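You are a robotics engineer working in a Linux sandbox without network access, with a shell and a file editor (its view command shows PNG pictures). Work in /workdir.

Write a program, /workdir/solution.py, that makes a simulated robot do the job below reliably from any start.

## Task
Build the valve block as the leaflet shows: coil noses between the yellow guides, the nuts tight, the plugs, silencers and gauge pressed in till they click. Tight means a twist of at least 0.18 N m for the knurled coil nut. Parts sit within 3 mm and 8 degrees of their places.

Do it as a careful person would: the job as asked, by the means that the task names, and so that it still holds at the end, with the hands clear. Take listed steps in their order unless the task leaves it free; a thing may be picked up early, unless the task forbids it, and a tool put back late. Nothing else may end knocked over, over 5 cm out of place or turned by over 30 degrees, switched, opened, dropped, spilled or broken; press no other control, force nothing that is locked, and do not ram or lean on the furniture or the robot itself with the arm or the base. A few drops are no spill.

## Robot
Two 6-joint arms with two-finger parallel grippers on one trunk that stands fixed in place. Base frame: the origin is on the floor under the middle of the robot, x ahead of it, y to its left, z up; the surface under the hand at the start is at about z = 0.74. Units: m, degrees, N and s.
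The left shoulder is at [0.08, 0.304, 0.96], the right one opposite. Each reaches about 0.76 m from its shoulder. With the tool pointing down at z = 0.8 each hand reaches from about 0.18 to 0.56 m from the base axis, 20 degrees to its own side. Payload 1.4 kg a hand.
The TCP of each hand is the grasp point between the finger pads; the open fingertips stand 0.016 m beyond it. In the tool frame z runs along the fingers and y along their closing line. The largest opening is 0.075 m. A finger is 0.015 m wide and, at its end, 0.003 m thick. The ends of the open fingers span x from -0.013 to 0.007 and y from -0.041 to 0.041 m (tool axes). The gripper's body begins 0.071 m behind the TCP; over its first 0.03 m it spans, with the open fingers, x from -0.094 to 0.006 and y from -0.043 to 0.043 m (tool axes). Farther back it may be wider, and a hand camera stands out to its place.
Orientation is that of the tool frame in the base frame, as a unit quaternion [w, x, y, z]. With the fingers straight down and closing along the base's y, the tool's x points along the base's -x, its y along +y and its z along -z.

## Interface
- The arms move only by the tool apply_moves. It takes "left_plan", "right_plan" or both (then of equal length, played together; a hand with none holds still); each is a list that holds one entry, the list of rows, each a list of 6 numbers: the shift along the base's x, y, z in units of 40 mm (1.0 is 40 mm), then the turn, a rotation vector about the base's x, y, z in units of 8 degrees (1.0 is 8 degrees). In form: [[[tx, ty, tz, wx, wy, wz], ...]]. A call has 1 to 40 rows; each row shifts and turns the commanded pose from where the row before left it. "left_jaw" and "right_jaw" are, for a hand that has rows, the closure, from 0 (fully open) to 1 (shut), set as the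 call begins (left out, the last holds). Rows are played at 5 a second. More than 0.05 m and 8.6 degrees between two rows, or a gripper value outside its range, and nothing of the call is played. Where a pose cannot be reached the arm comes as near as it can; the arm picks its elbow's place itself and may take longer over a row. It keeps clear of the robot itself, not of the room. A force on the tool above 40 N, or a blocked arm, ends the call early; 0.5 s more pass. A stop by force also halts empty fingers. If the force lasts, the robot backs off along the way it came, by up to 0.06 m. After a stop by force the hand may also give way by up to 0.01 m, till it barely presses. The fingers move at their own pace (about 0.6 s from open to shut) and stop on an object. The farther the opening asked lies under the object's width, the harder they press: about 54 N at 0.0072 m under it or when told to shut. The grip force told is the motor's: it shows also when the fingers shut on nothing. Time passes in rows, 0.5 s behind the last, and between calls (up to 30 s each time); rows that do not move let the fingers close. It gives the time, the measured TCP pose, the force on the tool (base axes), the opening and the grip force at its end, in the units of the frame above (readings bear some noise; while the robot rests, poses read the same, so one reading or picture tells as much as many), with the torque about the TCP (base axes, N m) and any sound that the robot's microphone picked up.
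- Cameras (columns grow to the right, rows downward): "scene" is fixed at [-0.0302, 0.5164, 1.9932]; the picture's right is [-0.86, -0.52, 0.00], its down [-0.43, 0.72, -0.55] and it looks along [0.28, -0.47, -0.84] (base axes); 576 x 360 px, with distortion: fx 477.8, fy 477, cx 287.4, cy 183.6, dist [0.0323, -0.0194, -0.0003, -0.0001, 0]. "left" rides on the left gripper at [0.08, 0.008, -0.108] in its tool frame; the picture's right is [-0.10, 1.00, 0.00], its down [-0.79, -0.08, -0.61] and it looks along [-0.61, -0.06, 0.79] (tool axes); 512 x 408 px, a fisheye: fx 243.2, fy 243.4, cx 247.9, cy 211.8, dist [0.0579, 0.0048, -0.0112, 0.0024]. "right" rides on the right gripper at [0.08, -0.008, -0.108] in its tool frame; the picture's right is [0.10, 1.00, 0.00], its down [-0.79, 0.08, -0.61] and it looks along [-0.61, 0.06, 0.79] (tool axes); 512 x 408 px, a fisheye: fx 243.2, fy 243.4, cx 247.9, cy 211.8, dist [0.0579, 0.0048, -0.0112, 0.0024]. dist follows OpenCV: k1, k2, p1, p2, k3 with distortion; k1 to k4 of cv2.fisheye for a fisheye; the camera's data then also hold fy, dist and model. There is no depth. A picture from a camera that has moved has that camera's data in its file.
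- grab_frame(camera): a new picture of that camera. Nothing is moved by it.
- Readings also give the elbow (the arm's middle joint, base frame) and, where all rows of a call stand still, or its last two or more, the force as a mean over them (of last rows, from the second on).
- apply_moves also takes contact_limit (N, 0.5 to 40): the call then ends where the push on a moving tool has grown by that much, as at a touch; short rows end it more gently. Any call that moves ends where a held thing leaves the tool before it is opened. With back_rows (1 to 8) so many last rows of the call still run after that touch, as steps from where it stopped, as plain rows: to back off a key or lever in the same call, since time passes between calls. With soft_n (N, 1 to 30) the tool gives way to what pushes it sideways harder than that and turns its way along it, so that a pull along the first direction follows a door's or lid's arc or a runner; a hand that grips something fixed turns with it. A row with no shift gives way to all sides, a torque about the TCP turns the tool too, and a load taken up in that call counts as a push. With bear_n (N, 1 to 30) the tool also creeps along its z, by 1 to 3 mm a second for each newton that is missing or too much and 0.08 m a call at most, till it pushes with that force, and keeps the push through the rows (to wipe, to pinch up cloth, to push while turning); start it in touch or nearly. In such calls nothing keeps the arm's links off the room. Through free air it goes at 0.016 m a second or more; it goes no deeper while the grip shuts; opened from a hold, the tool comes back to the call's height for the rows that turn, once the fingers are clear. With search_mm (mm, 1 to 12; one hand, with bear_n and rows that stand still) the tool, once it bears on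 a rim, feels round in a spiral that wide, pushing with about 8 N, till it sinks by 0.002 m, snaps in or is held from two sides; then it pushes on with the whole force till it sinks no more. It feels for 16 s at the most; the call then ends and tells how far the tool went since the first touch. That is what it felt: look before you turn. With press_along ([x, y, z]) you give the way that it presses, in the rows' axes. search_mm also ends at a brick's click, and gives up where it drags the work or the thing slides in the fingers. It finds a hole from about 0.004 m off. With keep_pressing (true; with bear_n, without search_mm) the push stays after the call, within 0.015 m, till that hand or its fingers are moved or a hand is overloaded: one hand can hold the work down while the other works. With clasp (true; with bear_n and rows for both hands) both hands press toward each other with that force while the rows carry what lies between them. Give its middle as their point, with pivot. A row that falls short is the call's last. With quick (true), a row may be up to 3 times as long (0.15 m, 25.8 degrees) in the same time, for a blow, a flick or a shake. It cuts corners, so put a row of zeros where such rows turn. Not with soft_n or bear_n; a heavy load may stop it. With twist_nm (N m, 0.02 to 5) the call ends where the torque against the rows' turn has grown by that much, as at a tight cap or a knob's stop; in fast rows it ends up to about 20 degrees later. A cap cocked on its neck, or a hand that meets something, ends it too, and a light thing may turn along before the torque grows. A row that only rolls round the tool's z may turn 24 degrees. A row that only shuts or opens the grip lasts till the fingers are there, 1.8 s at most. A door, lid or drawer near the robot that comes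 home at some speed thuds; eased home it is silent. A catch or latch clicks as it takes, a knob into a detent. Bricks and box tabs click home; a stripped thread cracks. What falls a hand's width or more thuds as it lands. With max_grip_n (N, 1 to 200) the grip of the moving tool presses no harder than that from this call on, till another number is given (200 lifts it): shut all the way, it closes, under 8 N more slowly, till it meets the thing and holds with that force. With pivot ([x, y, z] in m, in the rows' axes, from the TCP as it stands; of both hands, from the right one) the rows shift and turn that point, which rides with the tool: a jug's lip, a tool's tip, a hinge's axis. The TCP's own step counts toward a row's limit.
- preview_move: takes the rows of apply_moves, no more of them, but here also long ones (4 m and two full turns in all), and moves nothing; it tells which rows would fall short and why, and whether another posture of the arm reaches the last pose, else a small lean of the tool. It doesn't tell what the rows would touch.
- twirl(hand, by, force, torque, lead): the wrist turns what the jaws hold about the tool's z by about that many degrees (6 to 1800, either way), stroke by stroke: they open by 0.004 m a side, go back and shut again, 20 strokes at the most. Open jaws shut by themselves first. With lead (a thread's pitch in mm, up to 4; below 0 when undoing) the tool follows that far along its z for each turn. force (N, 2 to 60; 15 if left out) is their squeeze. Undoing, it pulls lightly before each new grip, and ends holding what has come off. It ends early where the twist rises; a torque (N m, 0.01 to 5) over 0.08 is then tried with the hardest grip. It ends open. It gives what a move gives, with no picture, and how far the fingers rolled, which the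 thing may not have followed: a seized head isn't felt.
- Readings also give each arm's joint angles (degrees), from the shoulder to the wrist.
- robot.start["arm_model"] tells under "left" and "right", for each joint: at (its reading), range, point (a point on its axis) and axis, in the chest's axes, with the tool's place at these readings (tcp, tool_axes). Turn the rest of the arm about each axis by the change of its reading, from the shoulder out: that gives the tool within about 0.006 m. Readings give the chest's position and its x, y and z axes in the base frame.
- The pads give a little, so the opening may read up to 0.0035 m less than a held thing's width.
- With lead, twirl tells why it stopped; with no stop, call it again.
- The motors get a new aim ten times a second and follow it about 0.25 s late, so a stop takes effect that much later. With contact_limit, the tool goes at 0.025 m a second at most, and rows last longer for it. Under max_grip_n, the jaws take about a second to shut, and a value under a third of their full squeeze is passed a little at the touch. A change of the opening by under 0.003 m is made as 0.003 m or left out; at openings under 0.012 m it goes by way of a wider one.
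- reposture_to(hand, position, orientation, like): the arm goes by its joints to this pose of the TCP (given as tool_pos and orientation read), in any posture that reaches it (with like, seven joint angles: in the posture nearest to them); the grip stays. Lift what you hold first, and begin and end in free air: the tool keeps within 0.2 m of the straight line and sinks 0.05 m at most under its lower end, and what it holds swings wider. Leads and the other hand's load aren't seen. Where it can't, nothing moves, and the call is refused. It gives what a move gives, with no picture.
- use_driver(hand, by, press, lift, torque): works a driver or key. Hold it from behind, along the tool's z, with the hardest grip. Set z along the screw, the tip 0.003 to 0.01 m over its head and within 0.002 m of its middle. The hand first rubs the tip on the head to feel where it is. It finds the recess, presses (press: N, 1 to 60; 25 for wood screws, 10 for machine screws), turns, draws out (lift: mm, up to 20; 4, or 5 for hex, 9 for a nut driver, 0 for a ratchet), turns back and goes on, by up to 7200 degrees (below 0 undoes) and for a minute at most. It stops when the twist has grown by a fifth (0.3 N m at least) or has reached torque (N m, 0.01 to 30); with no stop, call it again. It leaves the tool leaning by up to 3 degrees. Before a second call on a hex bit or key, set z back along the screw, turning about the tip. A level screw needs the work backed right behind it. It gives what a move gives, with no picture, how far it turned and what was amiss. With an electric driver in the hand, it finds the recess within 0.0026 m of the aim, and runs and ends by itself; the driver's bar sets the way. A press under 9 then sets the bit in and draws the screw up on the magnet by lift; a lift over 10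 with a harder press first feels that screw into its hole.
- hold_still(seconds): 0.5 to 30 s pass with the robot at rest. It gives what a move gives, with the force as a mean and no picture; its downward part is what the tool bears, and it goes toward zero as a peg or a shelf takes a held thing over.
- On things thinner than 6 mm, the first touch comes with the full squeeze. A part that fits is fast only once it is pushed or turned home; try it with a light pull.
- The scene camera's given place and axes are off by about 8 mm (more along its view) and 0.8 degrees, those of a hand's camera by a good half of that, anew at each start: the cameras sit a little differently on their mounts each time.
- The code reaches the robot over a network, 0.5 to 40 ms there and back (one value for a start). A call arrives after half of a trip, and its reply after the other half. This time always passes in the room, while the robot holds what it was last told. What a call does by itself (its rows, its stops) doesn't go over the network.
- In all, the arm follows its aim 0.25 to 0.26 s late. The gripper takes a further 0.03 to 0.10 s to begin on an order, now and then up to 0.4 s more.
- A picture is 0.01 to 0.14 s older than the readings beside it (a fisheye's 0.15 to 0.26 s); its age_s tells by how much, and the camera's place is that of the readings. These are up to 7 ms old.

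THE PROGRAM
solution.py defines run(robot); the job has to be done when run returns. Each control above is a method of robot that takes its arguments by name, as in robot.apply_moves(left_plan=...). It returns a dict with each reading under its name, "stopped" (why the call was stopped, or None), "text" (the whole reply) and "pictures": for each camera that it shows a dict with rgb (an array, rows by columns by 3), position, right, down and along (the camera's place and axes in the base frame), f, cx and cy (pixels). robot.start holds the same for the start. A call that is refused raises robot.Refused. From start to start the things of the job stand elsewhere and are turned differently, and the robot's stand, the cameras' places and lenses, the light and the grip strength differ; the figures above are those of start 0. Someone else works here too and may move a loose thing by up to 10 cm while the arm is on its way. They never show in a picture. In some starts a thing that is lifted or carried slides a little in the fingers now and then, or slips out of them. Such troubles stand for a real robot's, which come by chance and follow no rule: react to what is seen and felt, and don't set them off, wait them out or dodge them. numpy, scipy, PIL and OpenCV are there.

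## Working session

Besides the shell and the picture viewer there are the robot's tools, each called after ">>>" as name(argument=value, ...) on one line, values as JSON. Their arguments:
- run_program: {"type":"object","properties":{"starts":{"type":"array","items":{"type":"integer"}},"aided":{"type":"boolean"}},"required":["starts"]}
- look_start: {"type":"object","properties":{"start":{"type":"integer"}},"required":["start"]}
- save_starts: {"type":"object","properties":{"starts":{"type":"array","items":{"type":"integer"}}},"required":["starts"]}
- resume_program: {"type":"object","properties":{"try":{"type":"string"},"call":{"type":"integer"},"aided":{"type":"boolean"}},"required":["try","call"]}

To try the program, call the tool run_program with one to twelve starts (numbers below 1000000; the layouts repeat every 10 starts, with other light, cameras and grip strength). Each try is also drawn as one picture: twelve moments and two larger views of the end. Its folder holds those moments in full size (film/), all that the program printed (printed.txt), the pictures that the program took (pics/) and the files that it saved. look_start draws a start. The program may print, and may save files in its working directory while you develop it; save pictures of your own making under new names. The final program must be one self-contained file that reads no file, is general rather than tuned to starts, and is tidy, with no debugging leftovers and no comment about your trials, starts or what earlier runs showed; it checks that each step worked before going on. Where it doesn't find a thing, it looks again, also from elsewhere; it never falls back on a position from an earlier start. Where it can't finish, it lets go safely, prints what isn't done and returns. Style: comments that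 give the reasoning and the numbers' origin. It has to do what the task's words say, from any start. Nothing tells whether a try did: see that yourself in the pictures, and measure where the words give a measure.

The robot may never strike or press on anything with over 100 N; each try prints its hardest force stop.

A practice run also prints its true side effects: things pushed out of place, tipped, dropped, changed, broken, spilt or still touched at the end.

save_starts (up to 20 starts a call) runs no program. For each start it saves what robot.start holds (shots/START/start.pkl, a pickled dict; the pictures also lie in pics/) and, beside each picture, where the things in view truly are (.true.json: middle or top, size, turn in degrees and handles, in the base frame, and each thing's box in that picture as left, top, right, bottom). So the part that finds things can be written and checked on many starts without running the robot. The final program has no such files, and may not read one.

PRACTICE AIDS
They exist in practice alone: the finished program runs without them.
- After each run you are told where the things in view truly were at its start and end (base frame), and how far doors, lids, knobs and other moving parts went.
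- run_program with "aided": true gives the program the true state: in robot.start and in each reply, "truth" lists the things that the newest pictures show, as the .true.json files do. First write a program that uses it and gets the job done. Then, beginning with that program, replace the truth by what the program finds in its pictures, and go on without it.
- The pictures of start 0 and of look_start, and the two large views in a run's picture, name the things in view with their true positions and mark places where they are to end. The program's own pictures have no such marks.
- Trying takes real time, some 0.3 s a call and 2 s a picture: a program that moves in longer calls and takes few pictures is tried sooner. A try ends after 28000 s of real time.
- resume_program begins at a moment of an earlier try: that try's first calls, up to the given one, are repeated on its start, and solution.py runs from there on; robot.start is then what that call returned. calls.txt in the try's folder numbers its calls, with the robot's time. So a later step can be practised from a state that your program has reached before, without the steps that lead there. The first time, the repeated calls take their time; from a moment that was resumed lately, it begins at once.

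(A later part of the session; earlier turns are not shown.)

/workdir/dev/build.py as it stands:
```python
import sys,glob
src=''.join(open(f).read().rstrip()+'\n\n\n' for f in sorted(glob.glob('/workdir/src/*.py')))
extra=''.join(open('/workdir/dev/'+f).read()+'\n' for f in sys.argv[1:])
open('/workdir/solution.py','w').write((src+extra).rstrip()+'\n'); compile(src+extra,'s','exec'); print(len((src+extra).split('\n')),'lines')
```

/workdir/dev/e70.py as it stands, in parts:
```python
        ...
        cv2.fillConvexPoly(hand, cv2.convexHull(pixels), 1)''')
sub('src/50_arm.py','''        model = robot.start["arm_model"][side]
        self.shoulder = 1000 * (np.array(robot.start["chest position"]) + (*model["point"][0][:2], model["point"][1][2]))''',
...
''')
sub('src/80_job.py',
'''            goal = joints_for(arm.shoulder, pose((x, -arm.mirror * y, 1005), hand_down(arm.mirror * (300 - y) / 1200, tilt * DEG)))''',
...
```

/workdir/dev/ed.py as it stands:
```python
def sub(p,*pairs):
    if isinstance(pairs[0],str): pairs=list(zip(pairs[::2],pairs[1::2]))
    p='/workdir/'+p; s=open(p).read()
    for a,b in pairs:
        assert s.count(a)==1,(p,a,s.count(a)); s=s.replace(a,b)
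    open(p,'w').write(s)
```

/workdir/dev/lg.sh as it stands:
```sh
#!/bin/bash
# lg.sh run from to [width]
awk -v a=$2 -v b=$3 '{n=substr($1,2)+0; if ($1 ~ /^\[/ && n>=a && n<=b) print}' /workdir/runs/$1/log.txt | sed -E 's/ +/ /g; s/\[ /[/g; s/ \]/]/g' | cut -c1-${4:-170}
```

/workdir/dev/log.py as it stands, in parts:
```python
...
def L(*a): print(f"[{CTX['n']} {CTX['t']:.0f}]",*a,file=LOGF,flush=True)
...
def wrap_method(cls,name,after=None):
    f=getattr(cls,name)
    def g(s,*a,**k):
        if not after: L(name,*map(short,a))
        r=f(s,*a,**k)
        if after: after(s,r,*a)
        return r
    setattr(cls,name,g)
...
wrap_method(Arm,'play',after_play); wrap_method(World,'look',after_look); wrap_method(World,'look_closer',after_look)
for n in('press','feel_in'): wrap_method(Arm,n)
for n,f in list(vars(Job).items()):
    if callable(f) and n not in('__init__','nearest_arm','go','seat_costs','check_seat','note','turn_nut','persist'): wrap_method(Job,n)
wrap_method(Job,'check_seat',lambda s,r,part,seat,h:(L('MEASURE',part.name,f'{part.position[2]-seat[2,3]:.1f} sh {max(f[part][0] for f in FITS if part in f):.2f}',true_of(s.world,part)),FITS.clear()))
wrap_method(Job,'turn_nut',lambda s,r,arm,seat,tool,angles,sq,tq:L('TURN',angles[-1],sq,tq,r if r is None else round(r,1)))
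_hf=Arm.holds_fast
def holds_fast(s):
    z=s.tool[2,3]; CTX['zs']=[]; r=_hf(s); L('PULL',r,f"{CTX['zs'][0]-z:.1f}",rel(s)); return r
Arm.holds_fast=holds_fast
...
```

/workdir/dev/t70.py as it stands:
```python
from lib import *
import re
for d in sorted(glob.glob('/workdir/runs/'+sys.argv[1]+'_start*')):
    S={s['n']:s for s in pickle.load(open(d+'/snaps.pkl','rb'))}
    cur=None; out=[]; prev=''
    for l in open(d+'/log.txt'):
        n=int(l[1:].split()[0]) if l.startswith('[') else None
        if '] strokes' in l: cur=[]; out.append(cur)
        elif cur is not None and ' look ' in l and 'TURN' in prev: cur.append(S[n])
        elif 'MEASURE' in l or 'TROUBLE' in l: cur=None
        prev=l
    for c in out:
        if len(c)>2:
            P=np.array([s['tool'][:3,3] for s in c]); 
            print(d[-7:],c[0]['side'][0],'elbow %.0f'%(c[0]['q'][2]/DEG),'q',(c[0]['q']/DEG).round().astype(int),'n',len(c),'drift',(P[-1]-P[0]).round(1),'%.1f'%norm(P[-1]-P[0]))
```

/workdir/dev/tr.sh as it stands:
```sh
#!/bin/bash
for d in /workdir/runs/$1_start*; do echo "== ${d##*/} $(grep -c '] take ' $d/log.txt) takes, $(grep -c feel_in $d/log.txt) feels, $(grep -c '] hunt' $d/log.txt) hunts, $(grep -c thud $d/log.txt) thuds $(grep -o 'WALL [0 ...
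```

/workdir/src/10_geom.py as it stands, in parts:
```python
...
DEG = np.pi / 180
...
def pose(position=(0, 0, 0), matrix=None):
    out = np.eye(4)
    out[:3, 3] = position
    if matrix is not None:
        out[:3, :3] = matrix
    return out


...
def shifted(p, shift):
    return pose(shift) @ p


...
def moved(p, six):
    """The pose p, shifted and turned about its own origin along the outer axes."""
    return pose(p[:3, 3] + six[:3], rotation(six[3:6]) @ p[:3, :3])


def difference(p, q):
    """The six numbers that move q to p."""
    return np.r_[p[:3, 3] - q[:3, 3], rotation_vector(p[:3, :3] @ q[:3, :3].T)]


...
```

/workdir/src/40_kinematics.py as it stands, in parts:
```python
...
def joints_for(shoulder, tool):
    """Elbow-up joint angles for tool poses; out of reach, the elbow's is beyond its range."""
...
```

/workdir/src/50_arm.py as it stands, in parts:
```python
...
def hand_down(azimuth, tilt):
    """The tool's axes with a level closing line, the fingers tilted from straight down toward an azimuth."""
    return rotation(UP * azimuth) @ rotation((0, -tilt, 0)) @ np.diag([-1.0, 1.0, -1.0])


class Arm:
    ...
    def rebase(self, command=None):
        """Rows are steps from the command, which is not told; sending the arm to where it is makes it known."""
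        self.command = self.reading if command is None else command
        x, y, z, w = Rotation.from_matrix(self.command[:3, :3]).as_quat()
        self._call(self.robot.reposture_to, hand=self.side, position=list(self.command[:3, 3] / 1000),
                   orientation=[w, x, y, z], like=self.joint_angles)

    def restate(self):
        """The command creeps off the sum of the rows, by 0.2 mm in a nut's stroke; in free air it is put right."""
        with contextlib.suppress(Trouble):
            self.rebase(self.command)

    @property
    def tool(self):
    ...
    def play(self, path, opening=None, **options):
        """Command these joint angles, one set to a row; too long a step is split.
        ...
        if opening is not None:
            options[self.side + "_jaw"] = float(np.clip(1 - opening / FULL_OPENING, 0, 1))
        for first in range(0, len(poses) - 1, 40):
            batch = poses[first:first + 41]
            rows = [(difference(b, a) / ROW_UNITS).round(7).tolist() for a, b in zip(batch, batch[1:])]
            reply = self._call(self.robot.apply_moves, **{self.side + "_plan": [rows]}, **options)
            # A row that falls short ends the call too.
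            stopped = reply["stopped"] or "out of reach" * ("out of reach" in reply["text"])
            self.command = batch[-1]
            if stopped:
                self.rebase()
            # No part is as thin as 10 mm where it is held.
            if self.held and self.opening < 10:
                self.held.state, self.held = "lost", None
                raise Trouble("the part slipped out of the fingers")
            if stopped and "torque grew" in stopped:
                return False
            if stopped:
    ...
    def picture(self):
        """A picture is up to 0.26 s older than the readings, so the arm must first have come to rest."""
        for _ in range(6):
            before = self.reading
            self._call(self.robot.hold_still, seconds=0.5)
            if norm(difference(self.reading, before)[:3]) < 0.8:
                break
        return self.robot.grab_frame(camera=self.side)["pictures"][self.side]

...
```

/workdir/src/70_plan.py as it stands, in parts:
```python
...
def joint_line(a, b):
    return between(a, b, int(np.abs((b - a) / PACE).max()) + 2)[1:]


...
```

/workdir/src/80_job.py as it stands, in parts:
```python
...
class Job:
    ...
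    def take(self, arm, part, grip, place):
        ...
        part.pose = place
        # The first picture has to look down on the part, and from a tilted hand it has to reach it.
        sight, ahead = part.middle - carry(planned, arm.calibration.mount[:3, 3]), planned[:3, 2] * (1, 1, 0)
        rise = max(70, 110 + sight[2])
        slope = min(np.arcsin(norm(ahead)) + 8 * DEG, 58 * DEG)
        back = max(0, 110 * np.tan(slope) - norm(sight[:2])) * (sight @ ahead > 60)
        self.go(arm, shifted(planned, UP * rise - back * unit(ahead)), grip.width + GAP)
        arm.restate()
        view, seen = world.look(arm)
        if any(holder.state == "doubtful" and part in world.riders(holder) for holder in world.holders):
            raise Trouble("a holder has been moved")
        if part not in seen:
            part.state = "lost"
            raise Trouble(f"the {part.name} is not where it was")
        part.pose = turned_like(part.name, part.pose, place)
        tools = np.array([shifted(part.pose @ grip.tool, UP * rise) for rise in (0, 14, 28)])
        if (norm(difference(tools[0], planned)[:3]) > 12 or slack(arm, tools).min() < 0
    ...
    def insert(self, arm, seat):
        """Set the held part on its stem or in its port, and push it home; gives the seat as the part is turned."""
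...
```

```bash
cd /workdir && dev/lg.sh 028_start61 195 300 190 | grep -v "stops so far\|head pan" | grep -v "play l 4 "
```

```text
[197 378] play l 1 tool [561.8 381.7 768.7] F [5.6 -0.2 3.1] w 24.8
[198 380] play l 8 tool [557.4 382.2 782.9] F [-0.5 -0.3 -0.9] w 24.8
[198 380] insert left [504. 42. 832.]
[198 380] carry_to left [504. 42. 832.] 23.8 90
[199 388] play l 35 foot [3.6 1.5 19.2] lean [-0.8 -0.2] yaw 0.0 F [2.4 -0.9 -0.3] w 24.8
[201 389] look fi0.82/17 ma0.70/630 seen 1 sh0.53 foot [6.1 3.6 13.] lean [-1.5 -0.3] yaw 0.0 ERR [0.9 0. -1.5] tilt 6 TRUE [5. 3.5 14.5] yaw 18 grip [-2.3 -0. 23.7]
[202 391] play l 6 foot [3.5 2.2 8.6] lean [-0.7 -0.1] yaw -0.0 F [0.4 -0.6 -0.4] w 24.8
[204 392] look fi1.00/20 ma0.75/607 seen 1 sh0.65 foot [3.6 2.5 8.1] lean [-0.7 -0.2] yaw 0.0 ERR [1.6 -0.4 -2.4] tilt 5 TRUE [1.9 2.9 10.5] yaw 18 grip [-2.1 -0. 23.4]
[209 399] press [504. 42. 863.] 4
[210 402] play l 12 foot [2.1 3.5 7.] lean [-0.2 -0.3] yaw 0.0 F [-1.9 1.4 2.4] w 24.8
[210 402] start_nut left
[212 406] play l 7 foot [1.4 2. 14.7] lean [1.1 1.4] yaw 0.0 F [-1.5 0.7 -1.9] w 24.8
[213 406] play l 2 foot [3.6 5. 8.1] lean [0.8 1.] yaw -0.0 F [1.3 -1.3 -0.5] w 24.8
[213 406] PULL False 7.4 foot [3.6 5. 8.1] lean [0.8 1.] yaw -0.0
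[214 410] play l 14 foot [4.6 -0. 11.5] lean [-0.1 0.4] yaw 0.0 F [7.4 -2.9 0.9] w 24.8
[217 412] look fi1.00/20 ma0.76/608 seen 1 sh0.57 foot [3.8 0.5 10.7] lean [-0.5 0.4] yaw -0.0 ERR [1.1 -0.2 -1.8] tilt 5 TRUE [2.5 0.8 12.5] yaw 18 grip [-2.2 -0. 23.2]
[222 419] press [504. 42. 863.] 4
[223 422] play l 11 foot [1.5 2.8 7.] lean [-0.1 0.1] yaw 0.0 F [-0.6 0. 2.4] w 24.8
[223 422] start_nut left
[225 425] play l 7 foot [-0.4 0.9 14.1] lean [1.4 2.1] yaw 0.0 F [1.6 -1.4 -0.5] w 24.8
[226 426] play l 2 foot [1.7 3.1 7.6] lean [1.1 1.8] yaw -0.0 F [2.7 -1. 1.2] w 24.8
[226 426] PULL False 6.6 foot [1.7 3.1 7.6] lean [1.1 1.8] yaw -0.0
[227 429] play l 14 foot [3.7 1.9 8.4] lean [-0. 0.1] yaw 0.0 F [-0.6 0.6 -0.9] w 24.8
[229 430] look fi1.00/22 ma0.78/591 seen 1 sh0.67 foot [2.9 2.2 7.6] lean [0.6 -0.1] yaw 0.0 ERR [2.1 -0.9 -2.9] tilt 4 TRUE [0.9 3.1 10.5] yaw 17 grip [-2.3 -0.1 23.7]
[234 437] press [504. 44. 863.] 4
[235 440] play l 11 foot [3.5 2.3 6.6] lean [-0.2 -0.1] yaw 0.0 F [2.1 -0.9 4.8] w 24.8
[235 440] start_nut left
[237 444] play l 7 foot [1.1 1.4 16.1] lean [1.3 1.5] yaw -0.0 F [-1.6 0.2 -1.2] w 24.8
[238 444] play l 2 foot [3.9 4.8 7.2] lean [0.7 0.8] yaw 0.0 F [0.8 -0.1 -0.3] w 24.8
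[238 444] PULL False 6.9 foot [3.9 4.8 7.2] lean [0.7 0.8] yaw 0.0
[239 448] play l 14 foot [0.4 1.2 10.9] lean [-0.1 0.1] yaw -0.0 F [1.4 -0.1 -0.3] w 24.8
[241 449] look fi1.00/22 ma0.77/594 seen 1 sh0.67 foot [0.8 0.8 11.1] lean [-0.4 0.2] yaw 0.0 ERR [1.2 -0.4 -2.4] tilt 5 TRUE [-0.4 1.3 13.5] yaw 18 grip [-2.2 -0. 23.5]
[246 456] press [504. 40. 863.] 4
[247 458] play l 11 foot [-0.1 2.3 6.] lean [-0.1 0.2] yaw 0.0 F [-0.4 0.8 2.2] w 24.8
[247 458] start_nut left
[249 462] play l 7 foot [-2. -0.1 11.9] lean [1.4 1.7] yaw -0.0 F [9.5 -4.1 0.4] w 24.8
[250 463] play l 2 foot [-0.8 2.4 6.8] lean [1.3 1.5] yaw 0.0 F [3. -1.6 1.] w 24.8
[250 463] PULL False 5.2 foot [-0.8 2.4 6.8] lean [1.3 1.5] yaw 0.0
[251 466] play l 14 foot [4.7 2.4 7.4] lean [0. -0.1] yaw -0.0 F [-2.4 1. -0.7] w 24.8
[253 467] look fi1.00/21 ma0.76/593 seen 1 sh0.57 foot [3.3 3.3 7.1] lean [-0.1 -0.2] yaw -0.0 ERR [2.3 -0.8 -3.4] tilt 5 TRUE [1. 4.1 10.5] yaw 17 grip [-2.2 -0. 23.3]
[258 474] press [504. 46. 863.] 4
[259 477] play l 11 foot [5.8 1.6 6.3] lean [0.3 -0.1] yaw -0.0 F [0.2 -0.2 2.8] w 24.7
[259 477] start_nut left
[261 480] play l 7 foot [2.5 1.3 12.6] lean [1.7 1.] yaw -0.0 F [1.4 0.3 -0.9] w 24.7
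[262 481] play l 2 foot [3.9 2.7 6.9] lean [1.4 0.7] yaw -0.0 F [4.3 -1.1 1.5] w 24.7
[262 481] PULL False 5.8 foot [3.9 2.7 6.9] lean [1.4 0.7] yaw -0.0
[263 485] play l 14 foot [-1.9 2. 9.5] lean [-0.2 0.1] yaw -0.0 F [-2.2 0.5 -1.8] w 24.7
[265 486] look fi1.00/24 ma0.74/584 seen 1 sh0.60 foot [-0.3 0.9 11.4] lean [-1.5 0.5] yaw 0.0 ERR [0.9 -0.4 -1.1] tilt 5 TRUE [-1.4 1.4 12.5] yaw 18 grip [-1.9 -0. 21.9]
[270 493] press [504. 38. 861.] 4
[271 495] play l 11 foot [-3. 3. 7.9] lean [0.2 -0.2] yaw 0.0 F [1.1 0.4 4.1] w 24.7
[271 495] start_nut left
[273 499] play l 7 foot [-5. 1.6 13.4] lean [1. 1.] yaw 0.0 F [-0.6 -0.9 -0.5] w 24.7
[274 500] play l 2 foot [-2.5 1.8 9.1] lean [0.9 0.9] yaw 0.0 F [10.2 -4.6 1.3] w 24.7
[274 500] PULL False 5.2 foot [-2.5 1.8 9.1] lean [0.9 0.9] yaw 0.0
[274 500] TROUBLE the nut does not go in 
[274 500] recover
[275 502] play l 7 foot [-5.5 0.6 13.2] lean [2.1 1.5] yaw 0.0 F [0.1 0.1 -0.9] w 24.7
[276 503] play l 2 foot [-4.7 2. 8.8] lean [1.9 1.4] yaw 0.0 F [2.8 -0.5 0.7] w 24.7
[276 503] PULL False 4.1 foot [-4.7 2. 8.8] lean [1.9 1.4] yaw 0.0
[277 505] play l 10 foot [-4.4 1.9 51.8] lean [1.9 1.8] yaw -0.0 F [-0.6 0.4 0.3] w 24.7
[277 505] set_aside left
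[277 505] set_down left [290. 250. 740.]
[277 505] carry_to left [290. 250. 740.] 20
[278 512] play l 27 tool [287.3 250.2 778.3] F [1.1 -0.1 -0.7] w 24.8
[280 513] look seen 1 sh0.48 tool [287.3 250.3 778.3] ERR [3.5 3. -0.7] tilt 6 grip [-2.3 0.1 21.9]
[280 513] press [291. 249. 762.] 3
[281 516] play l 13 tool [290.2 250.4 761.1] F [-0.8 0. 3.7] w 24.7
[281 516] let_go left loose
[282 517] play l 1 tool [288. 251.8 759.7] F [1.1 -0.3 1.3] w 36.7
[283 519] play l 7 tool [286.1 253.8 789.4] F [-0.4 -0.2 -1.8] w 36.7
[283 519] fit_part nut [504. 42. 832.]
[283 519] fetch nut [504. 42. 832.]
[283 519] hunt nut
[283 519] look_at 240 0
[284 522] play l 11 tool [288.8 249.4 870.9] F [1.9 0.1 -0.6] w 74.6
[286 523] look ma0.70/292 seen 0 sh-1.00 tool [289.5 247.7 872.3] ERR [5.1 5.9 0.4] tilt 0 
[286 523] examine nut 
[286 523] look_at 190 50 30
[287 528] play l 18 tool [290.3 235.9 817.9] F [-0.2 0.3 1.2] w 74.6
[289 529] look ma0.68/358 seen 0 sh-1.00 tool [289.8 236.1 816.8] ERR [5.1 5.9 0.4] tilt 0 
[289 529] look_at 190 -50 30
[290 536] play l 30 tool [284.6 258.9 817.1] F [0.7 -1.1 0.3] w 74.6
[292 537] look ma0.64/552 seen 0 sh-1.00 tool [284.3 258.2 817.8] ERR [5.1 5.9 0.4] tilt 0 
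[292 537] look_at 190 0 5
[293 541] play l 12 tool [310.1 239.3 814.4] F [0.2 0.5 0.6] w 74.6
[295 542] look ma0.72/74 seen 0 sh-1.00 tool [309.9 239.4 814.1] ERR [5.1 5.9 0.4] tilt 0 
[295 542] MAKEOUT 0.77 [290.5 247.8 749.9] up [0. -0. 1.] ERR [-0.1 2.9 1.8] tilt 0
[295 542] HUNTED nut [290.5 247.8 748.1] up [-0. 0. 1.] ERR [-0.1 2.9 0.1] tilt 0
[295 542] take left nut w25.6 tilt20 [551. 460. 750.]
[296 553] play l 19 tool [549.9 457.3 838.8] F [-2.9 -0.1 -1.1] w 36.7
[298 554] look so0.53/221 nu0.74/73 nu0.81/73 seen 2 sh0.81 tool [550. 457.5 839.6] ERR [1.3 5.1 0.1] tilt 0 
[299 557] play l 9 tool [546.5 457.8 797.6] F [2.5 -0.7 0.1] w 36.7
```

```bash
cd /workdir && cat > dev/xf.py <<'E'
def run(robot):
    np.set_printoptions(precision=2,suppress=True,linewidth=200)
    arm=Arm(robot,'left')
    t0=pose((450,150,950),hand_down(0,20*DEG))
    g=joints_for(arm.shoulder,t0); arm.play([*joint_line(arm.q,g),g,g])
    def test(name,six,n,**opt):
        jaw=opt.pop('jaw',0); rows=opt.pop('rows',1)
        for k in range(n):
            q=joints_for(arm.shoulder,moved(arm.command,np.array(six)))
            arm.play([q]*rows,(30+12*(k%2)) if jaw else None,**opt)
        up=joints_for(arm.shoulder,shifted(t0,np.array((-20,20,20.)))); arm.play([up,up,g,g,g])
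        print(name,n,(difference(arm.reading,t0)*[1,1,1,1/DEG,1/DEG,1/DEG]).round(1)); arm.restate()
    test('none',[0]*6,0)
    for d in (.3,.8): test(f'y{d}',[0,d,0,0,0,0],12,rows=4)
    test('y.8 one row',[0,.8,0,0,0,0],12)
    for d in (.3,.8,2): test(f'jaw y{d}',[0,d,0,0,0,0],12,jaw=1,max_grip_n=200)
    test('twist y.8',[0,.8,0,0,0,0],12,twist_nm=3,rows=2)
    for d in (.1,.4): test(f'rx{d}',[0,0,0,d*DEG,0,0],12,rows=4)
    test('y.3 rx.4',[0,.3,0,.4*DEG,0,0],12,rows=4)
    test('y1 rx.1',[0,1,0,.1*DEG,0,0],12,rows=4)
    test('y.3 rz4',[0,.3,0,0,0,4*DEG],12,rows=2)
E
python3 dev/build.py xf.py
```

```text
2288 lines
```

>>> run_program(starts=[1], aided=true)

```text
start 1: the program ran to its end; ended at 204 s after 172 calls; force stops 0; side effects: none; picture: runs/031_start1/film.png
truly, at the start (base frame, m): valve manifold middle [0.53, 0.104, 0.791], turned 99.0 degrees; solenoid coil middle [0.598, 0.462, 0.765], turned -70.0 degrees; solenoid coil middle [0.618, 0.406, 0.765], turned -70.0 degrees; solenoid coil middle [0.639, 0.349, 0.765], turned -70.0 degrees; knurled coil nut middle [0.541, 0.462, 0.758], turned -47.0 degrees; knurled coil nut middle [0.556, 0.383, 0.758], turned -70.0 degrees; knurled coil nut middle [0.577, 0.327, 0.758], turned -70.0 degrees; indicator plug middle [0.435, -0.125, 0.764], turned -74.0 degrees; indicator plug middle [0.452, -0.182, 0.764], turned -74.0 degrees; indicator plug middle [0.469, -0.24, 0.764], turned -74.0 degrees; silencer middle [0.498, -0.106, 0.773], turned -74.0 degrees; silencer middle [0.515, -0.163, 0.773], turned -74.0 degrees; pressure gauge middle [0.532, -0.221, 0.771], turned -74.0 degrees; fittings holder middle [0.486, -0.172, 0.752], turned -74.0 degrees; solenoid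 holder middle [0.59, 0.396, 0.749], turned -70.0 degrees
truly, at the end (base frame, m): valve manifold middle [0.53, 0.104, 0.791], turned 99.0 degrees; solenoid coil middle [0.598, 0.462, 0.765], turned -70.0 degrees; solenoid coil middle [0.618, 0.406, 0.765], turned -70.0 degrees; solenoid coil middle [0.639, 0.349, 0.765], turned -70.0 degrees; knurled coil nut middle [0.541, 0.462, 0.758], turned -47.0 degrees; knurled coil nut middle [0.556, 0.383, 0.758], turned -70.0 degrees; knurled coil nut middle [0.577, 0.327, 0.758], turned -70.0 degrees; indicator plug middle [0.435, -0.125, 0.764], turned -74.0 degrees; indicator plug middle [0.452, -0.182, 0.764], turned -74.0 degrees; indicator plug middle [0.469, -0.24, 0.764], turned -74.0 degrees; silencer middle [0.498, -0.106, 0.773], turned -74.0 degrees; silencer middle [0.515, -0.163, 0.773], turned -74.0 degrees; pressure gauge middle [0.532, -0.221, 0.771], turned -74.0 degrees; solenoid holder middle [0.59, 0.396, 0.749], turned -70.0 degrees; fittings holder middle [0.486, -0.172, 0.752], turned -74.0 degrees; leaflet middle [0.841, 0.163, 0.873], turned -92.0 degrees
none 0 [-3.8  0.5  0.8  0.2  0.4 -0.2]
y0.3 12 [-3.   0.8  1.1  0.1  0.3 -0.1]
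y0.8 12 [-2.8  0.2  0.8  0.2  0.4 -0.2]
y.8 one row 12 [-2.2  1.2  0.3  0.2  0.3  0. ]
jaw y0.3 12 [-2.1  2.4 -0.3  0.2  0.2  0.2]
jaw y0.8 12 [-3.2  0.4 -0.6 -0.2  0.4 -0. ]
jaw y2 12 [-1.8  1.5  0.7 -0.2  0.4 -0. ]
twist y.8 12 [-2.1  0.1  0.3 -0.2  0.3 -0. ]
rx0.1 12 [-3.6  1.4  0.1  0.3  0.1 -0.2]
rx0.4 12 [-0.3  0.7  1.1  0.1 -0.  -0.1]
y.3 rx.4 12 [-2.1  2.3  0.   0.   0.4  0. ]
y1 rx.1 12 [-0.3  2.   1.   0.   0.5 -0.2]
y.3 rz4 12 [-2.4 -0.5  0.6  0.   0.4  0. ]
```

```bash
cd /workdir && python3 - <<'E'
import sys; sys.path.insert(0,'dev')
from ed import sub
sub('src/50_arm.py','''        self.command = self.reading if command is None else command
''','''        self.command, self.calls = self.reading if command is None else command, 0
''','''    def restate(self):
        """The command creeps off the sum of the rows, by 0.2 mm in a nut's stroke; in free air it is put right."""
        with contextlib.suppress(Trouble):
            self.rebase(self.command)

''','',
'''            self.command = batch[-1]
''','''            self.command, self.calls = batch[-1], self.calls + 1
''',
'''        """A picture is up to 0.26 s older than the readings, so the arm must first have come to rest."""
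''','''        """A picture is up to 0.26 s older than the readings, so the arm must first have come to rest."""
        # A stretched arm's command creeps off the sum of the rows by some 0.05 mm a call; here, in
        # free air, it is put right before that comes to half a millimetre.
        if self.calls >= 10:
            with contextlib.suppress(Trouble):
                self.rebase(self.command)
''')
sub('src/80_job.py','''        arm.restate()
        view, seen''','''        view, seen''','''                arm.restate()
''','')
sub('dev/log.py',"for n in('press','feel_in'): wrap_method(Arm,n)","""for n in('press','feel_in'): wrap_method(Arm,n)
_rb=Arm.rebase
def rebase(s,command=None):
    a,q,f=s.reading,s.q,s.force
    try: _rb(s,command)
    except Trouble as t: L('REBASE REFUSED',t); raise
    if command is not None: L('  restate',difference(s.reading,a)[:3],f'dq {np.abs(s.q-q).max()/DEG:.1f} elbow {s.q[2]/DEG:.0f}')
Arm.rebase=rebase""")
E
python3 dev/build.py log.py x8.py
```

```text
2354 lines
```

>>> run_program(starts=[71,72,73,74,75,77,83,84,85,87], aided=true)

```text
start 71: the program ran to its end; ended at 1751 s after 862 calls; force stops 0; side effects: none; picture: runs/032_start71/film.png
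truly, at the start (base frame, m): valve manifold middle [0.53, 0.104, 0.791], turned 99.0 degrees; solenoid coil middle [0.598, 0.462, 0.765], turned -70.0 degrees; solenoid coil middle [0.618, 0.406, 0.765], turned -70.0 degrees; solenoid coil middle [0.639, 0.349, 0.765], turned -70.0 degrees; knurled coil nut middle [0.541, 0.462, 0.758], turned -47.0 degrees; knurled coil nut middle [0.556, 0.383, 0.758], turned -70.0 degrees; knurled coil nut middle [0.577, 0.327, 0.758], turned -70.0 degrees; indicator plug middle [0.435, -0.125, 0.764], turned -74.0 degrees; indicator plug middle [0.452, -0.182, 0.764], turned -74.0 degrees; indicator plug middle [0.469, -0.24, 0.764], turned -74.0 degrees; silencer middle [0.498, -0.106, 0.773], turned -74.0 degrees; silencer middle [0.515, -0.163, 0.773], turned -74.0 degrees; pressure gauge middle [0.532, -0.221, 0.771], turned -74.0 degrees; fittings holder middle [0.486, -0.172, 0.752], turned -74.0 degrees; solenoid holder middle [0.59, 0.396, 0.749], turned -70.0 degrees
truly, at the end (base frame, m): valve manifold middle [0.53, 0.104, 0.791], turned 99.0 degrees; solenoid coil middle [0.519, 0.043, 0.817], turned 101.0 degrees; solenoid coil middle [0.501, 0.158, 0.817], turned 99.0 degrees; solenoid coil middle [0.51, 0.101, 0.817], turned 98.0 degrees; knurled coil nut middle [0.513, 0.042, 0.84], turned 112.0 degrees; knurled coil nut middle [0.504, 0.1, 0.84], turned 96.0 degrees; knurled coil nut middle [0.496, 0.157, 0.84], turned -105.0 degrees; indicator plug middle [0.576, 0.052, 0.795], turned -82.0 degrees; indicator plug middle [0.568, 0.11, 0.795], turned -82.0 degrees; indicator plug middle [0.559, 0.167, 0.795], turned 99.0 degrees; silencer middle [0.47, 0.214, 0.796], turned -119.0 degrees; silencer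 middle [0.509, 0.22, 0.796], turned -88.0 degrees; pressure gauge middle [0.526, -0.016, 0.794], turned -107.0 degrees; fittings holder middle [0.487, -0.172, 0.752], turned -74.0 degrees
home 12

start 72: the program ran to its end; ended at 1506 s after 732 calls; force stops 0; side effects: none; picture: runs/032_start72/film.png
truly, at the start (base frame, m): valve manifold middle [0.439, -0.182, 0.791], turned -2.0 degrees; solenoid coil middle [0.453, 0.282, 0.765], turned -66.0 degrees; solenoid coil middle [0.477, 0.227, 0.765], turned -66.0 degrees; solenoid coil middle [0.502, 0.172, 0.765], turned -66.0 degrees; knurled coil nut middle [0.393, 0.255, 0.758], turned -66.0 degrees; knurled coil nut middle [0.403, 0.189, 0.758], turned 56.0 degrees; knurled coil nut middle [0.425, 0.133, 0.758], turned 112.0 degrees; indicator plug middle [0.432, -0.316, 0.764], turned -80.0 degrees; indicator plug middle [0.442, -0.375, 0.764], turned -80.0 degrees; indicator plug middle [0.452, -0.434, 0.764], turned -80.0 degrees; silencer middle [0.497, -0.305, 0.773], turned -80.0 degrees; silencer middle [0.507, -0.364, 0.773], turned -80.0 degrees; pressure gauge middle [0.517, -0.423, 0.771], turned -80.0 degrees; solenoid holder middle [0.45, 0.215, 0.749], turned -66.0 degrees; fittings holder middle [0.477, -0.369, 0.752], turned -80.0 degrees
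truly, at the end (base frame, m): valve manifold middle [0.439, -0.181, 0.791], turned -2.0 degrees; solenoid coil middle [0.381, -0.159, 0.817], turned -2.0 degrees; solenoid coil middle [0.497, -0.164, 0.817], turned -2.0 degrees; solenoid coil middle [0.439, -0.162, 0.817], turned -3.0 degrees; knurled coil nut middle [0.498, -0.158, 0.84], turned 46.0 degrees; knurled coil nut middle [0.44, -0.155, 0.84], turned 60.0 degrees; knurled coil nut middle [0.382, -0.153, 0.84], turned 10.0 degrees; indicator plug middle [0.379, -0.217, 0.794], turned -2.0 degrees; indicator plug middle [0.495, -0.222, 0.795], turned -2.0 degrees; indicator plug middle [0.437, -0.219, 0.795], turned -2.0 degrees; silencer middle [0.557, -0.183, 0.796], turned -57.0 degrees; silencer middle [0.558, -0.143, 0.796], turned -124.0 degrees; pressure gauge middle [0.322, -0.155, 0.794], turned 75.0 degrees; solenoid holder middle [0.45, 0.215, 0.749], turned -66.0 degrees; fittings holder middle [0.477, -0.369, 0.752], turned -81.0 degrees
home 12

start 73: the program ran to its end; ended at 1890 s after 929 calls; force stops 0; side effects: none; picture: runs/032_start73/film.png
truly, at the start (base frame, m): valve manifold middle [0.548, 0.109, 0.791], turned 94.0 degrees; solenoid coil middle [0.649, 0.446, 0.765], turned -103.0 degrees; solenoid coil middle [0.636, 0.388, 0.765], turned -103.0 degrees; solenoid coil middle [0.622, 0.329, 0.765], turned -103.0 degrees; knurled coil nut middle [0.564, 0.447, 0.758], turned -176.0 degrees; knurled coil nut middle [0.571, 0.403, 0.758], turned -103.0 degrees; knurled coil nut middle [0.558, 0.344, 0.758], turned -103.0 degrees; indicator plug middle [0.443, -0.126, 0.764], turned -77.0 degrees; indicator plug middle [0.441, -0.204,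 0.764], turned 158.0 degrees; indicator plug middle [0.469, -0.243, 0.764], turned -77.0 degrees; silencer middle [0.507, -0.112, 0.773], turned -77.0 degrees; silencer middle [0.521, -0.17, 0.773], turned -77.0 degrees; pressure gauge middle [0.534, -0.229, 0.771], turned -77.0 degrees; fittings holder middle [0.491, -0.177, 0.752], turned -77.0 degrees; solenoid holder middle [0.606, 0.395, 0.749], turned -103.0 degrees
truly, at the end (base frame, m): valve manifold middle [0.548, 0.109, 0.791], turned 94.0 degrees; solenoid coil middle [0.524, 0.165, 0.817], turned 93.0 degrees; solenoid coil middle [0.528, 0.108, 0.817], turned 93.0 degrees; solenoid coil middle [0.532, 0.049, 0.817], turned 96.0 degrees; knurled coil nut middle [0.526, 0.049, 0.84], turned 163.0 degrees; knurled coil nut middle [0.518, 0.165, 0.84], turned 26.0 degrees; knurled coil nut middle [0.522, 0.107, 0.84], turned 7.0 degrees; indicator plug middle [0.586, 0.111, 0.794], turned -86.0 degrees; indicator plug middle [0.59, 0.053, 0.795], turned 94.0 degrees; indicator plug middle [0.582, 0.169, 0.794], turned 94.0 degrees; silencer middle [0.537, 0.226, 0.796], turned -108.0 degrees; silencer middle [0.498, 0.224, 0.796], turned -59.0 degrees; pressure gauge middle [0.534, -0.01, 0.794], turned 24.0 degrees; fittings holder middle [0.491, -0.177, 0.752], turned -77.0 degrees; solenoid holder middle [0.607, 0.395, 0.749], turned -103.0 degrees
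home 12

start 74: the program ran to its end; ended at 2337 s after 1072 calls; force stops 0; side effects: none; picture: runs/032_start74/film.png
truly, at the start (base frame, m): valve manifold middle [0.546, -0.014, 0.791], turned -127.0 degrees; solenoid coil middle [0.544, 0.328, 0.765], turned -158.0 degrees; solenoid coil middle [0.523, 0.284, 0.765], turned -122.0 degrees; solenoid coil middle [0.491, 0.233, 0.765], turned -122.0 degrees; knurled coil nut middle [0.499, 0.369, 0.758], turned -122.0 degrees; knurled coil nut middle [0.448, 0.321, 0.758], turned 79.0 degrees; knurled coil nut middle [0.435, 0.268, 0.758], turned -122.0 degrees; indicator plug middle [0.561, -0.243, 0.764], turned -99.0 degrees; indicator plug middle [0.552, -0.302, 0.764], turned -99.0 degrees; indicator plug middle [0.543, -0.361, 0.764], turned -99.0 degrees; silencer middle [0.627, -0.253, 0.773], turned -99.0 degrees; silencer middle [0.617, -0.313, 0.773], turned -99.0 degrees; pressure gauge middle [0.608, -0.372, 0.771], turned -99.0 degrees; solenoid holder middle [0.498, 0.299, 0.749], turned -122.0 degrees; fittings holder middle [0.588, -0.308, 0.752], turned -99.0 degrees
truly, at the end (base frame, m): valve manifold middle [0.547, -0.014, 0.791], turned -127.0 degrees; solenoid coil middle [0.528, -0.072, 0.817], turned -125.0 degrees; solenoid coil middle [0.563, -0.026, 0.817], turned -127.0 degrees; solenoid coil middle [0.597, 0.02, 0.817], turned -128.0 degrees; knurled coil nut middle [0.602, 0.017, 0.84], turned 145.0 degrees; knurled coil nut middle [0.567, -0.03, 0.84], turned -16.0 degrees; knurled coil nut middle [0.532, -0.076, 0.84], turned -71.0 degrees; indicator plug middle [0.551, 0.055, 0.795], turned -127.0 degrees; indicator plug middle [0.516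, 0.009, 0.795], turned -127.0 degrees; indicator plug middle [0.481, -0.038, 0.795], turned -127.0 degrees; silencer middle [0.478, -0.11, 0.796], turned -24.0 degrees; silencer middle [0.51, -0.134, 0.796], turned -145.0 degrees; pressure gauge middle [0.635, 0.067, 0.794], turned 96.0 degrees; solenoid holder middle [0.498, 0.3, 0.749], turned -122.0 degrees; fittings holder middle [0.588, -0.308, 0.752], turned -99.0 degrees
home 12

start 75: the program ran to its end; ended at 1968 s after 946 calls; force stops 0; side effects: none; picture: runs/032_start75/film.png
truly, at the start (base frame, m): valve manifold middle [0.557, 0.02, 0.791], turned -144.0 degrees; solenoid coil middle [0.531, 0.372, 0.765], turned -64.0 degrees; solenoid coil middle [0.557, 0.318, 0.765], turned -64.0 degrees; solenoid coil middle [0.583, 0.264, 0.765], turned -64.0 degrees; knurled coil nut middle [0.471, 0.344, 0.758], turned -64.0 degrees; knurled coil nut middle [0.497, 0.29, 0.758], turned -64.0 degrees; knurled coil nut middle [0.499, 0.243, 0.758], turned 47.0 degrees; indicator plug middle [0.443, -0.22, 0.764], turned -100.0 degrees; indicator plug middle [0.423, -0.259, 0.764], turned 97.0 degrees; indicator plug middle [0.421, -0.338, 0.764], turned -100.0 degrees; silencer middle [0.508, -0.232, 0.773], turned -100.0 degrees; silencer middle [0.497, -0.291, 0.773], turned -100.0 degrees; pressure gauge middle [0.486, -0.35, 0.771], turned -100.0 degrees; fittings holder middle [0.467, -0.285, 0.752], turned -100.0 degrees; solenoid holder middle [0.53, 0.305, 0.749], turned -64.0 degrees
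truly, at the end (base frame, m): valve manifold middle [0.557, 0.02, 0.791], turned -144.0 degrees; solenoid coil middle [0.616, 0.039, 0.817], turned -145.0 degrees; solenoid coil middle [0.523, -0.031, 0.817], turned -141.0 degrees; solenoid coil middle [0.569, 0.004, 0.817], turned -146.0 degrees; knurled coil nut middle [0.526, -0.035, 0.84], turned -66.0 degrees; knurled coil nut middle [0.573, -0.001, 0.84], turned -39.0 degrees; knurled coil nut middle [0.619, 0.034, 0.84], turned 109.0 degrees; indicator plug middle [0.488, 0.016, 0.795], turned -144.0 degrees; indicator plug middle [0.581, 0.085, 0.794], turned 37.0 degrees; indicator plug middle [0.534, 0.051, 0.795], turned -144.0 degrees; silencer middle [0.488, -0.085, 0.796], turned -1.0 degrees; silencer middle [0.464, -0.052, 0.796], turned -71.0 degrees; pressure gauge middle [0.665, 0.073, 0.794], turned -138.0 degrees; fittings holder middle [0.467, -0.285, 0.752], turned -100.0 degrees; solenoid holder middle [0.53, 0.305, 0.749], turned -64.0 degrees
home 12

start 77: the program ran to its end; ended at 2144 s after 994 calls; force stops 0; side effects: none; picture: runs/032_start77/film.png
truly, at the start (base frame, m): valve manifold middle [0.585, 0.125, 0.791], turned -167.0 degrees; solenoid coil middle [0.599, 0.459, 0.765], turned -114.0 degrees; solenoid coil middle [0.575, 0.404, 0.765], turned -114.0 degrees; solenoid coil middle [0.55, 0.35, 0.765], turned -114.0 degrees; knurled coil nut middle [0.523, 0.483, 0.758], turned -18.0 degrees; knurled coil nut middle [0.514, 0.431, 0.758], turned -114.0 degrees; knurled coil nut middle [0.49, 0.376, 0.758], turned -114.0 degrees; indicator plug middle [0.522, -0.077, 0.764], turned -118.0 degrees; indicator plug middle [0.493, -0.13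, 0.764], turned -118.0 degrees; indicator plug middle [0.465, -0.183, 0.764], turned -118.0 degrees; silencer middle [0.58, -0.109, 0.773], turned -118.0 degrees; silencer middle [0.558, -0.177, 0.773], turned -102.0 degrees; pressure gauge middle [0.523, -0.214, 0.771], turned -118.0 degrees; solenoid holder middle [0.547, 0.417, 0.749], turned -114.0 degrees; fittings holder middle [0.525, -0.147, 0.752], turned -118.0 degrees
truly, at the end (base frame, m): valve manifold middle [0.585, 0.125, 0.791], turned -167.0 degrees; solenoid coil middle [0.533, 0.092, 0.817], turned -166.0 degrees; solenoid coil middle [0.589, 0.106, 0.817], turned -165.0 degrees; solenoid coil middle [0.646, 0.119, 0.817], turned -165.0 degrees; knurled coil nut middle [0.591, 0.1, 0.84], turned -104.0 degrees; knurled coil nut middle [0.534, 0.087, 0.84], turned -67.0 degrees; knurled coil nut middle [0.647, 0.113, 0.84], turned 165.0 degrees; indicator plug middle [0.576, 0.162, 0.795], turned -167.0 degrees; indicator plug middle [0.519, 0.149, 0.795], turned -166.0 degrees; indicator plug middle [0.632, 0.175, 0.795], turned -167.0 degrees; silencer middle [0.47, 0.096, 0.796], turned -94.0 degrees; silencer middle [0.479, 0.057, 0.796], turned -16.0 degrees; pressure gauge middle [0.705, 0.131, 0.794], turned -128.0 degrees; fittings holder middle [0.524, -0.147, 0.752], turned -119.0 degrees; solenoid holder middle [0.547, 0.417, 0.749], turned -114.0 degrees
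home 12

start 83: the program ran to its end; ended at 1845 s after 898 calls; force stops 0; side effects: none; picture: runs/032_start83/film.png
truly, at the start (base frame, m): valve manifold middle [0.548, 0.109, 0.791], turned 94.0 degrees; solenoid coil middle [0.649, 0.446, 0.765], turned -103.0 degrees; solenoid coil middle [0.636, 0.388, 0.765], turned -103.0 degrees; solenoid coil middle [0.622, 0.329, 0.765], turned -103.0 degrees; knurled coil nut middle [0.564, 0.447, 0.758], turned -176.0 degrees; knurled coil nut middle [0.571, 0.403, 0.758], turned -103.0 degrees; knurled coil nut middle [0.558, 0.344, 0.758], turned -103.0 degrees; indicator plug middle [0.443, -0.126, 0.764], turned -77.0 degrees; indicator plug middle [0.441, -0.204, 0.764], turned 158.0 degrees; indicator plug middle [0.469, -0.243, 0.764], turned -77.0 degrees; silencer middle [0.507, -0.112, 0.773], turned -77.0 degrees; silencer middle [0.521, -0.17, 0.773], turned -77.0 degrees; pressure gauge middle [0.534, -0.229, 0.771], turned -77.0 degrees; fittings holder middle [0.491, -0.177, 0.752], turned -77.0 degrees; solenoid holder middle [0.606, 0.395, 0.749], turned -103.0 degrees
truly, at the end (base frame, m): valve manifold middle [0.548, 0.109, 0.791], turned 94.0 degrees; solenoid coil middle [0.525, 0.166, 0.817], turned 93.0 degrees; solenoid coil middle [0.528, 0.107, 0.817], turned 96.0 degrees; solenoid coil middle [0.532, 0.049, 0.817], turned 96.0 degrees; knurled coil nut middle [0.526, 0.049, 0.84], turned 163.0 degrees; knurled coil nut middle [0.518, 0.165, 0.84], turned -153.0 degrees; knurled coil nut middle [0.522, 0.107, 0.84], turned 7.0 degrees; indicator plug middle [0.586, 0.112, 0.794], turned -86.0 degrees; indicator plug middle [0.59, 0.053, 0.794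], turned 93.0 degrees; indicator plug middle [0.582, 0.169, 0.795], turned 94.0 degrees; silencer middle [0.538, 0.226, 0.796], turned -99.0 degrees; silencer middle [0.498, 0.224, 0.796], turned -18.0 degrees; pressure gauge middle [0.534, -0.01, 0.794], turned -136.0 degrees; fittings holder middle [0.491, -0.177, 0.752], turned -77.0 degrees; solenoid holder middle [0.606, 0.395, 0.749], turned -103.0 degrees
home 12

start 84: the program ran to its end; ended at 2030 s after 943 calls; force stops 0; side effects: none; picture: runs/032_start84/film.png
truly, at the start (base frame, m): valve manifold middle [0.546, -0.014, 0.791], turned -127.0 degrees; solenoid coil middle [0.544, 0.328, 0.765], turned -158.0 degrees; solenoid coil middle [0.523, 0.284, 0.765], turned -122.0 degrees; solenoid coil middle [0.491, 0.233, 0.765], turned -122.0 degrees; knurled coil nut middle [0.499, 0.369, 0.758], turned -122.0 degrees; knurled coil nut middle [0.448, 0.321, 0.758], turned 79.0 degrees; knurled coil nut middle [0.435, 0.268, 0.758], turned -122.0 degrees; indicator plug middle [0.561, -0.243, 0.764], turned -99.0 degrees; indicator plug middle [0.552, -0.302, 0.764], turned -99.0 degrees; indicator plug middle [0.543, -0.361, 0.764], turned -99.0 degrees; silencer middle [0.627, -0.253, 0.773], turned -99.0 degrees; silencer middle [0.617, -0.313, 0.773], turned -99.0 degrees; pressure gauge middle [0.608, -0.372, 0.771], turned -99.0 degrees; solenoid holder middle [0.498, 0.299, 0.749], turned -122.0 degrees; fittings holder middle [0.588, -0.308, 0.752], turned -99.0 degrees
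truly, at the end (base frame, m): valve manifold middle [0.546, -0.014, 0.791], turned -127.0 degrees; solenoid coil middle [0.528, -0.073, 0.817], turned -125.0 degrees; solenoid coil middle [0.563, -0.026, 0.817], turned -125.0 degrees; solenoid coil middle [0.597, 0.02, 0.817], turned -129.0 degrees; knurled coil nut middle [0.602, 0.017, 0.84], turned 134.0 degrees; knurled coil nut middle [0.567, -0.03, 0.84], turned -19.0 degrees; knurled coil nut middle [0.532, -0.076, 0.84], turned -67.0 degrees; indicator plug middle [0.551, 0.055, 0.795], turned -127.0 degrees; indicator plug middle [0.481, -0.038, 0.795], turned -127.0 degrees; indicator plug middle [0.516, 0.008, 0.795], turned -126.0 degrees; silencer middle [0.478, -0.11, 0.796], turned 9.0 degrees; silencer middle [0.51, -0.134, 0.796], turned -133.0 degrees; pressure gauge middle [0.635, 0.067, 0.794], turned 87.0 degrees; solenoid holder middle [0.498, 0.3, 0.749], turned -122.0 degrees; fittings holder middle [0.588, -0.308, 0.752], turned -99.0 degrees
home 12

start 85: the program ran to its end; ended at 2109 s after 996 calls; force stops 0; side effects: none; picture: runs/032_start85/film.png
truly, at the start (base frame, m): valve manifold middle [0.557, 0.02, 0.791], turned -144.0 degrees; solenoid coil middle [0.531, 0.372, 0.765], turned -64.0 degrees; solenoid coil middle [0.557, 0.318, 0.765], turned -64.0 degrees; solenoid coil middle [0.583, 0.264, 0.765], turned -64.0 degrees; knurled coil nut middle [0.471, 0.344, 0.758], turned -64.0 degrees; knurled coil nut middle [0.497, 0.29, 0.758], turned -64.0 degrees; knurled coil nut middle [0.499, 0.243, 0.758], turned 47.0 degrees; indicator plug middle [0.443, -0.22, 0.764], turned -100.0 degrees; indicator plug middle [0.423, -0.259,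 0.764], turned 97.0 degrees; indicator plug middle [0.421, -0.338, 0.764], turned -100.0 degrees; silencer middle [0.508, -0.232, 0.773], turned -100.0 degrees; silencer middle [0.497, -0.291, 0.773], turned -100.0 degrees; pressure gauge middle [0.486, -0.35, 0.771], turned -100.0 degrees; fittings holder middle [0.467, -0.285, 0.752], turned -100.0 degrees; solenoid holder middle [0.53, 0.305, 0.749], turned -64.0 degrees
truly, at the end (base frame, m): valve manifold middle [0.557, 0.02, 0.791], turned -144.0 degrees; solenoid coil middle [0.523, -0.031, 0.817], turned -141.0 degrees; solenoid coil middle [0.615, 0.039, 0.817], turned -146.0 degrees; solenoid coil middle [0.569, 0.004, 0.817], turned -144.0 degrees; knurled coil nut middle [0.526, -0.035, 0.84], turned -59.0 degrees; knurled coil nut middle [0.573, -0.001, 0.84], turned -58.0 degrees; knurled coil nut middle [0.619, 0.034, 0.84], turned 90.0 degrees; indicator plug middle [0.488, 0.016, 0.795], turned -143.0 degrees; indicator plug middle [0.581, 0.085, 0.795], turned 36.0 degrees; indicator plug middle [0.535, 0.05, 0.795], turned -144.0 degrees; silencer middle [0.464, -0.052, 0.796], turned 116.0 degrees; silencer middle [0.488, -0.085, 0.796], turned 5.0 degrees; pressure gauge middle [0.665, 0.072, 0.794], turned -84.0 degrees; fittings holder middle [0.467, -0.286, 0.752], turned -100.0 degrees; solenoid holder middle [0.529, 0.305, 0.749], turned -64.0 degrees
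home 12

start 87: the program ran to its end; ended at 1928 s after 932 calls; force stops 0; side effects: none; picture: runs/032_start87/film.png
truly, at the start (base frame, m): valve manifold middle [0.585, 0.125, 0.791], turned -167.0 degrees; solenoid coil middle [0.599, 0.459, 0.765], turned -114.0 degrees; solenoid coil middle [0.575, 0.404, 0.765], turned -114.0 degrees; solenoid coil middle [0.55, 0.35, 0.765], turned -114.0 degrees; knurled coil nut middle [0.523, 0.483, 0.758], turned -18.0 degrees; knurled coil nut middle [0.514, 0.431, 0.758], turned -114.0 degrees; knurled coil nut middle [0.49, 0.376, 0.758], turned -114.0 degrees; indicator plug middle [0.522, -0.077, 0.764], turned -118.0 degrees; indicator plug middle [0.493, -0.13, 0.764], turned -118.0 degrees; indicator plug middle [0.465, -0.183, 0.764], turned -118.0 degrees; silencer middle [0.58, -0.109, 0.773], turned -118.0 degrees; silencer middle [0.558, -0.177, 0.773], turned -102.0 degrees; pressure gauge middle [0.523, -0.214, 0.771], turned -118.0 degrees; solenoid holder middle [0.547, 0.417, 0.749], turned -114.0 degrees; fittings holder middle [0.525, -0.147, 0.752], turned -118.0 degrees
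truly, at the end (base frame, m): valve manifold middle [0.585, 0.125, 0.791], turned -167.0 degrees; solenoid coil middle [0.646, 0.119, 0.817], turned -165.0 degrees; solenoid coil middle [0.59, 0.106, 0.817], turned -165.0 degrees; solenoid coil middle [0.532, 0.093, 0.817], turned -167.0 degrees; knurled coil nut middle [0.647, 0.113, 0.84], turned -30.0 degrees; knurled coil nut middle [0.534, 0.087, 0.84], turned 22.0 degrees; knurled coil nut middle [0.59, 0.1, 0.84], turned -112.0 degrees; indicator plug middle [0.576, 0.162, 0.794], turned -167.0 degrees; indicator plug middle [0.632, 0.176, 0.794], turned -167.0 degrees; indicator plug middle [0.519, 0.149, 0.794], turned -168.0 degrees; silencer middle [0.47, 0.096, 0.796], turned -96.0 degrees; silencer middle [0.479, 0.057, 0.796], turned -17.0 degrees; pressure gauge middle [0.704, 0.131, 0.794], turned -128.0 degrees; fittings holder middle [0.525, -0.147, 0.752], turned -118.0 degrees; solenoid holder middle [0.547, 0.417, 0.749], turned -114.0 degrees
home 12
```

```bash
cd /workdir && dev/tr.sh 032 2>&1 | cut -c1-200; grep -c "REFUSED" runs/032_*/log.txt; cat runs/032_*/log.txt | grep restate | sed -E 's/.*dq ([0-9.]+) elbow ([0-9]+)/\1 \2/' | sort -rn | head -8; cat runs/032_*/log.txt | grep -c restate; cd dev; python3 t70.py 032 | awk '{print $NF}' | sort -n | tr '\n' ' '
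```

```text
== 032_start71 16 takes, 4 feels, 0 hunts, 0 thuds WALL 2637
== 032_start72 14 takes, 1 feels, 0 hunts, 0 thuds WALL 2256
== 032_start73 18 takes, 2 feels, 0 hunts, 0 thuds WALL 2847
[353 741] a holder has been moved 
[415 838] the fingers missed the nut 
[558 1157] a holder has been moved 
== 032_start74 16 takes, 3 feels, 1 hunts, 0 thuds WALL 3515
[112 229] the coil does not go down 
[150 342] the coil is caught 
== 032_start75 13 takes, 0 feels, 0 hunts, 0 thuds WALL 2922
== 032_start77 14 takes, 0 feels, 2 hunts, 0 thuds WALL 3178
[70 142] the part slipped out of the fingers 
[420 859] the nut hangs from the fingertips 
== 032_start83 18 takes, 1 feels, 0 hunts, 0 thuds WALL 2780
[347 743] a holder has been moved 
[406 838] the fingers missed the nut 
[529 1125] a holder has been moved 
== 032_start84 16 takes, 0 feels, 2 hunts, 0 thuds WALL 3029
[547 1267] the nut is not where it was 
   x2
== 032_start85 13 takes, 2 feels, 0 hunts, 0 thuds WALL 3153
== 032_start87 12 takes, 1 feels, 0 hunts, 0 thuds WALL 2913
runs/032_start71/log.txt:0
runs/032_start72/log.txt:0
runs/032_start73/log.txt:0
runs/032_start74/log.txt:0
runs/032_start75/log.txt:0
runs/032_start77/log.txt:0
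runs/032_start83/log.txt:0
runs/032_start84/log.txt:0
runs/032_start85/log.txt:0
runs/032_start87/log.txt:0
2.5 48
2.5 39
2.4 27
2.3 48
2.3 35
2.3 25
2.0 25
1.9 52
348
```

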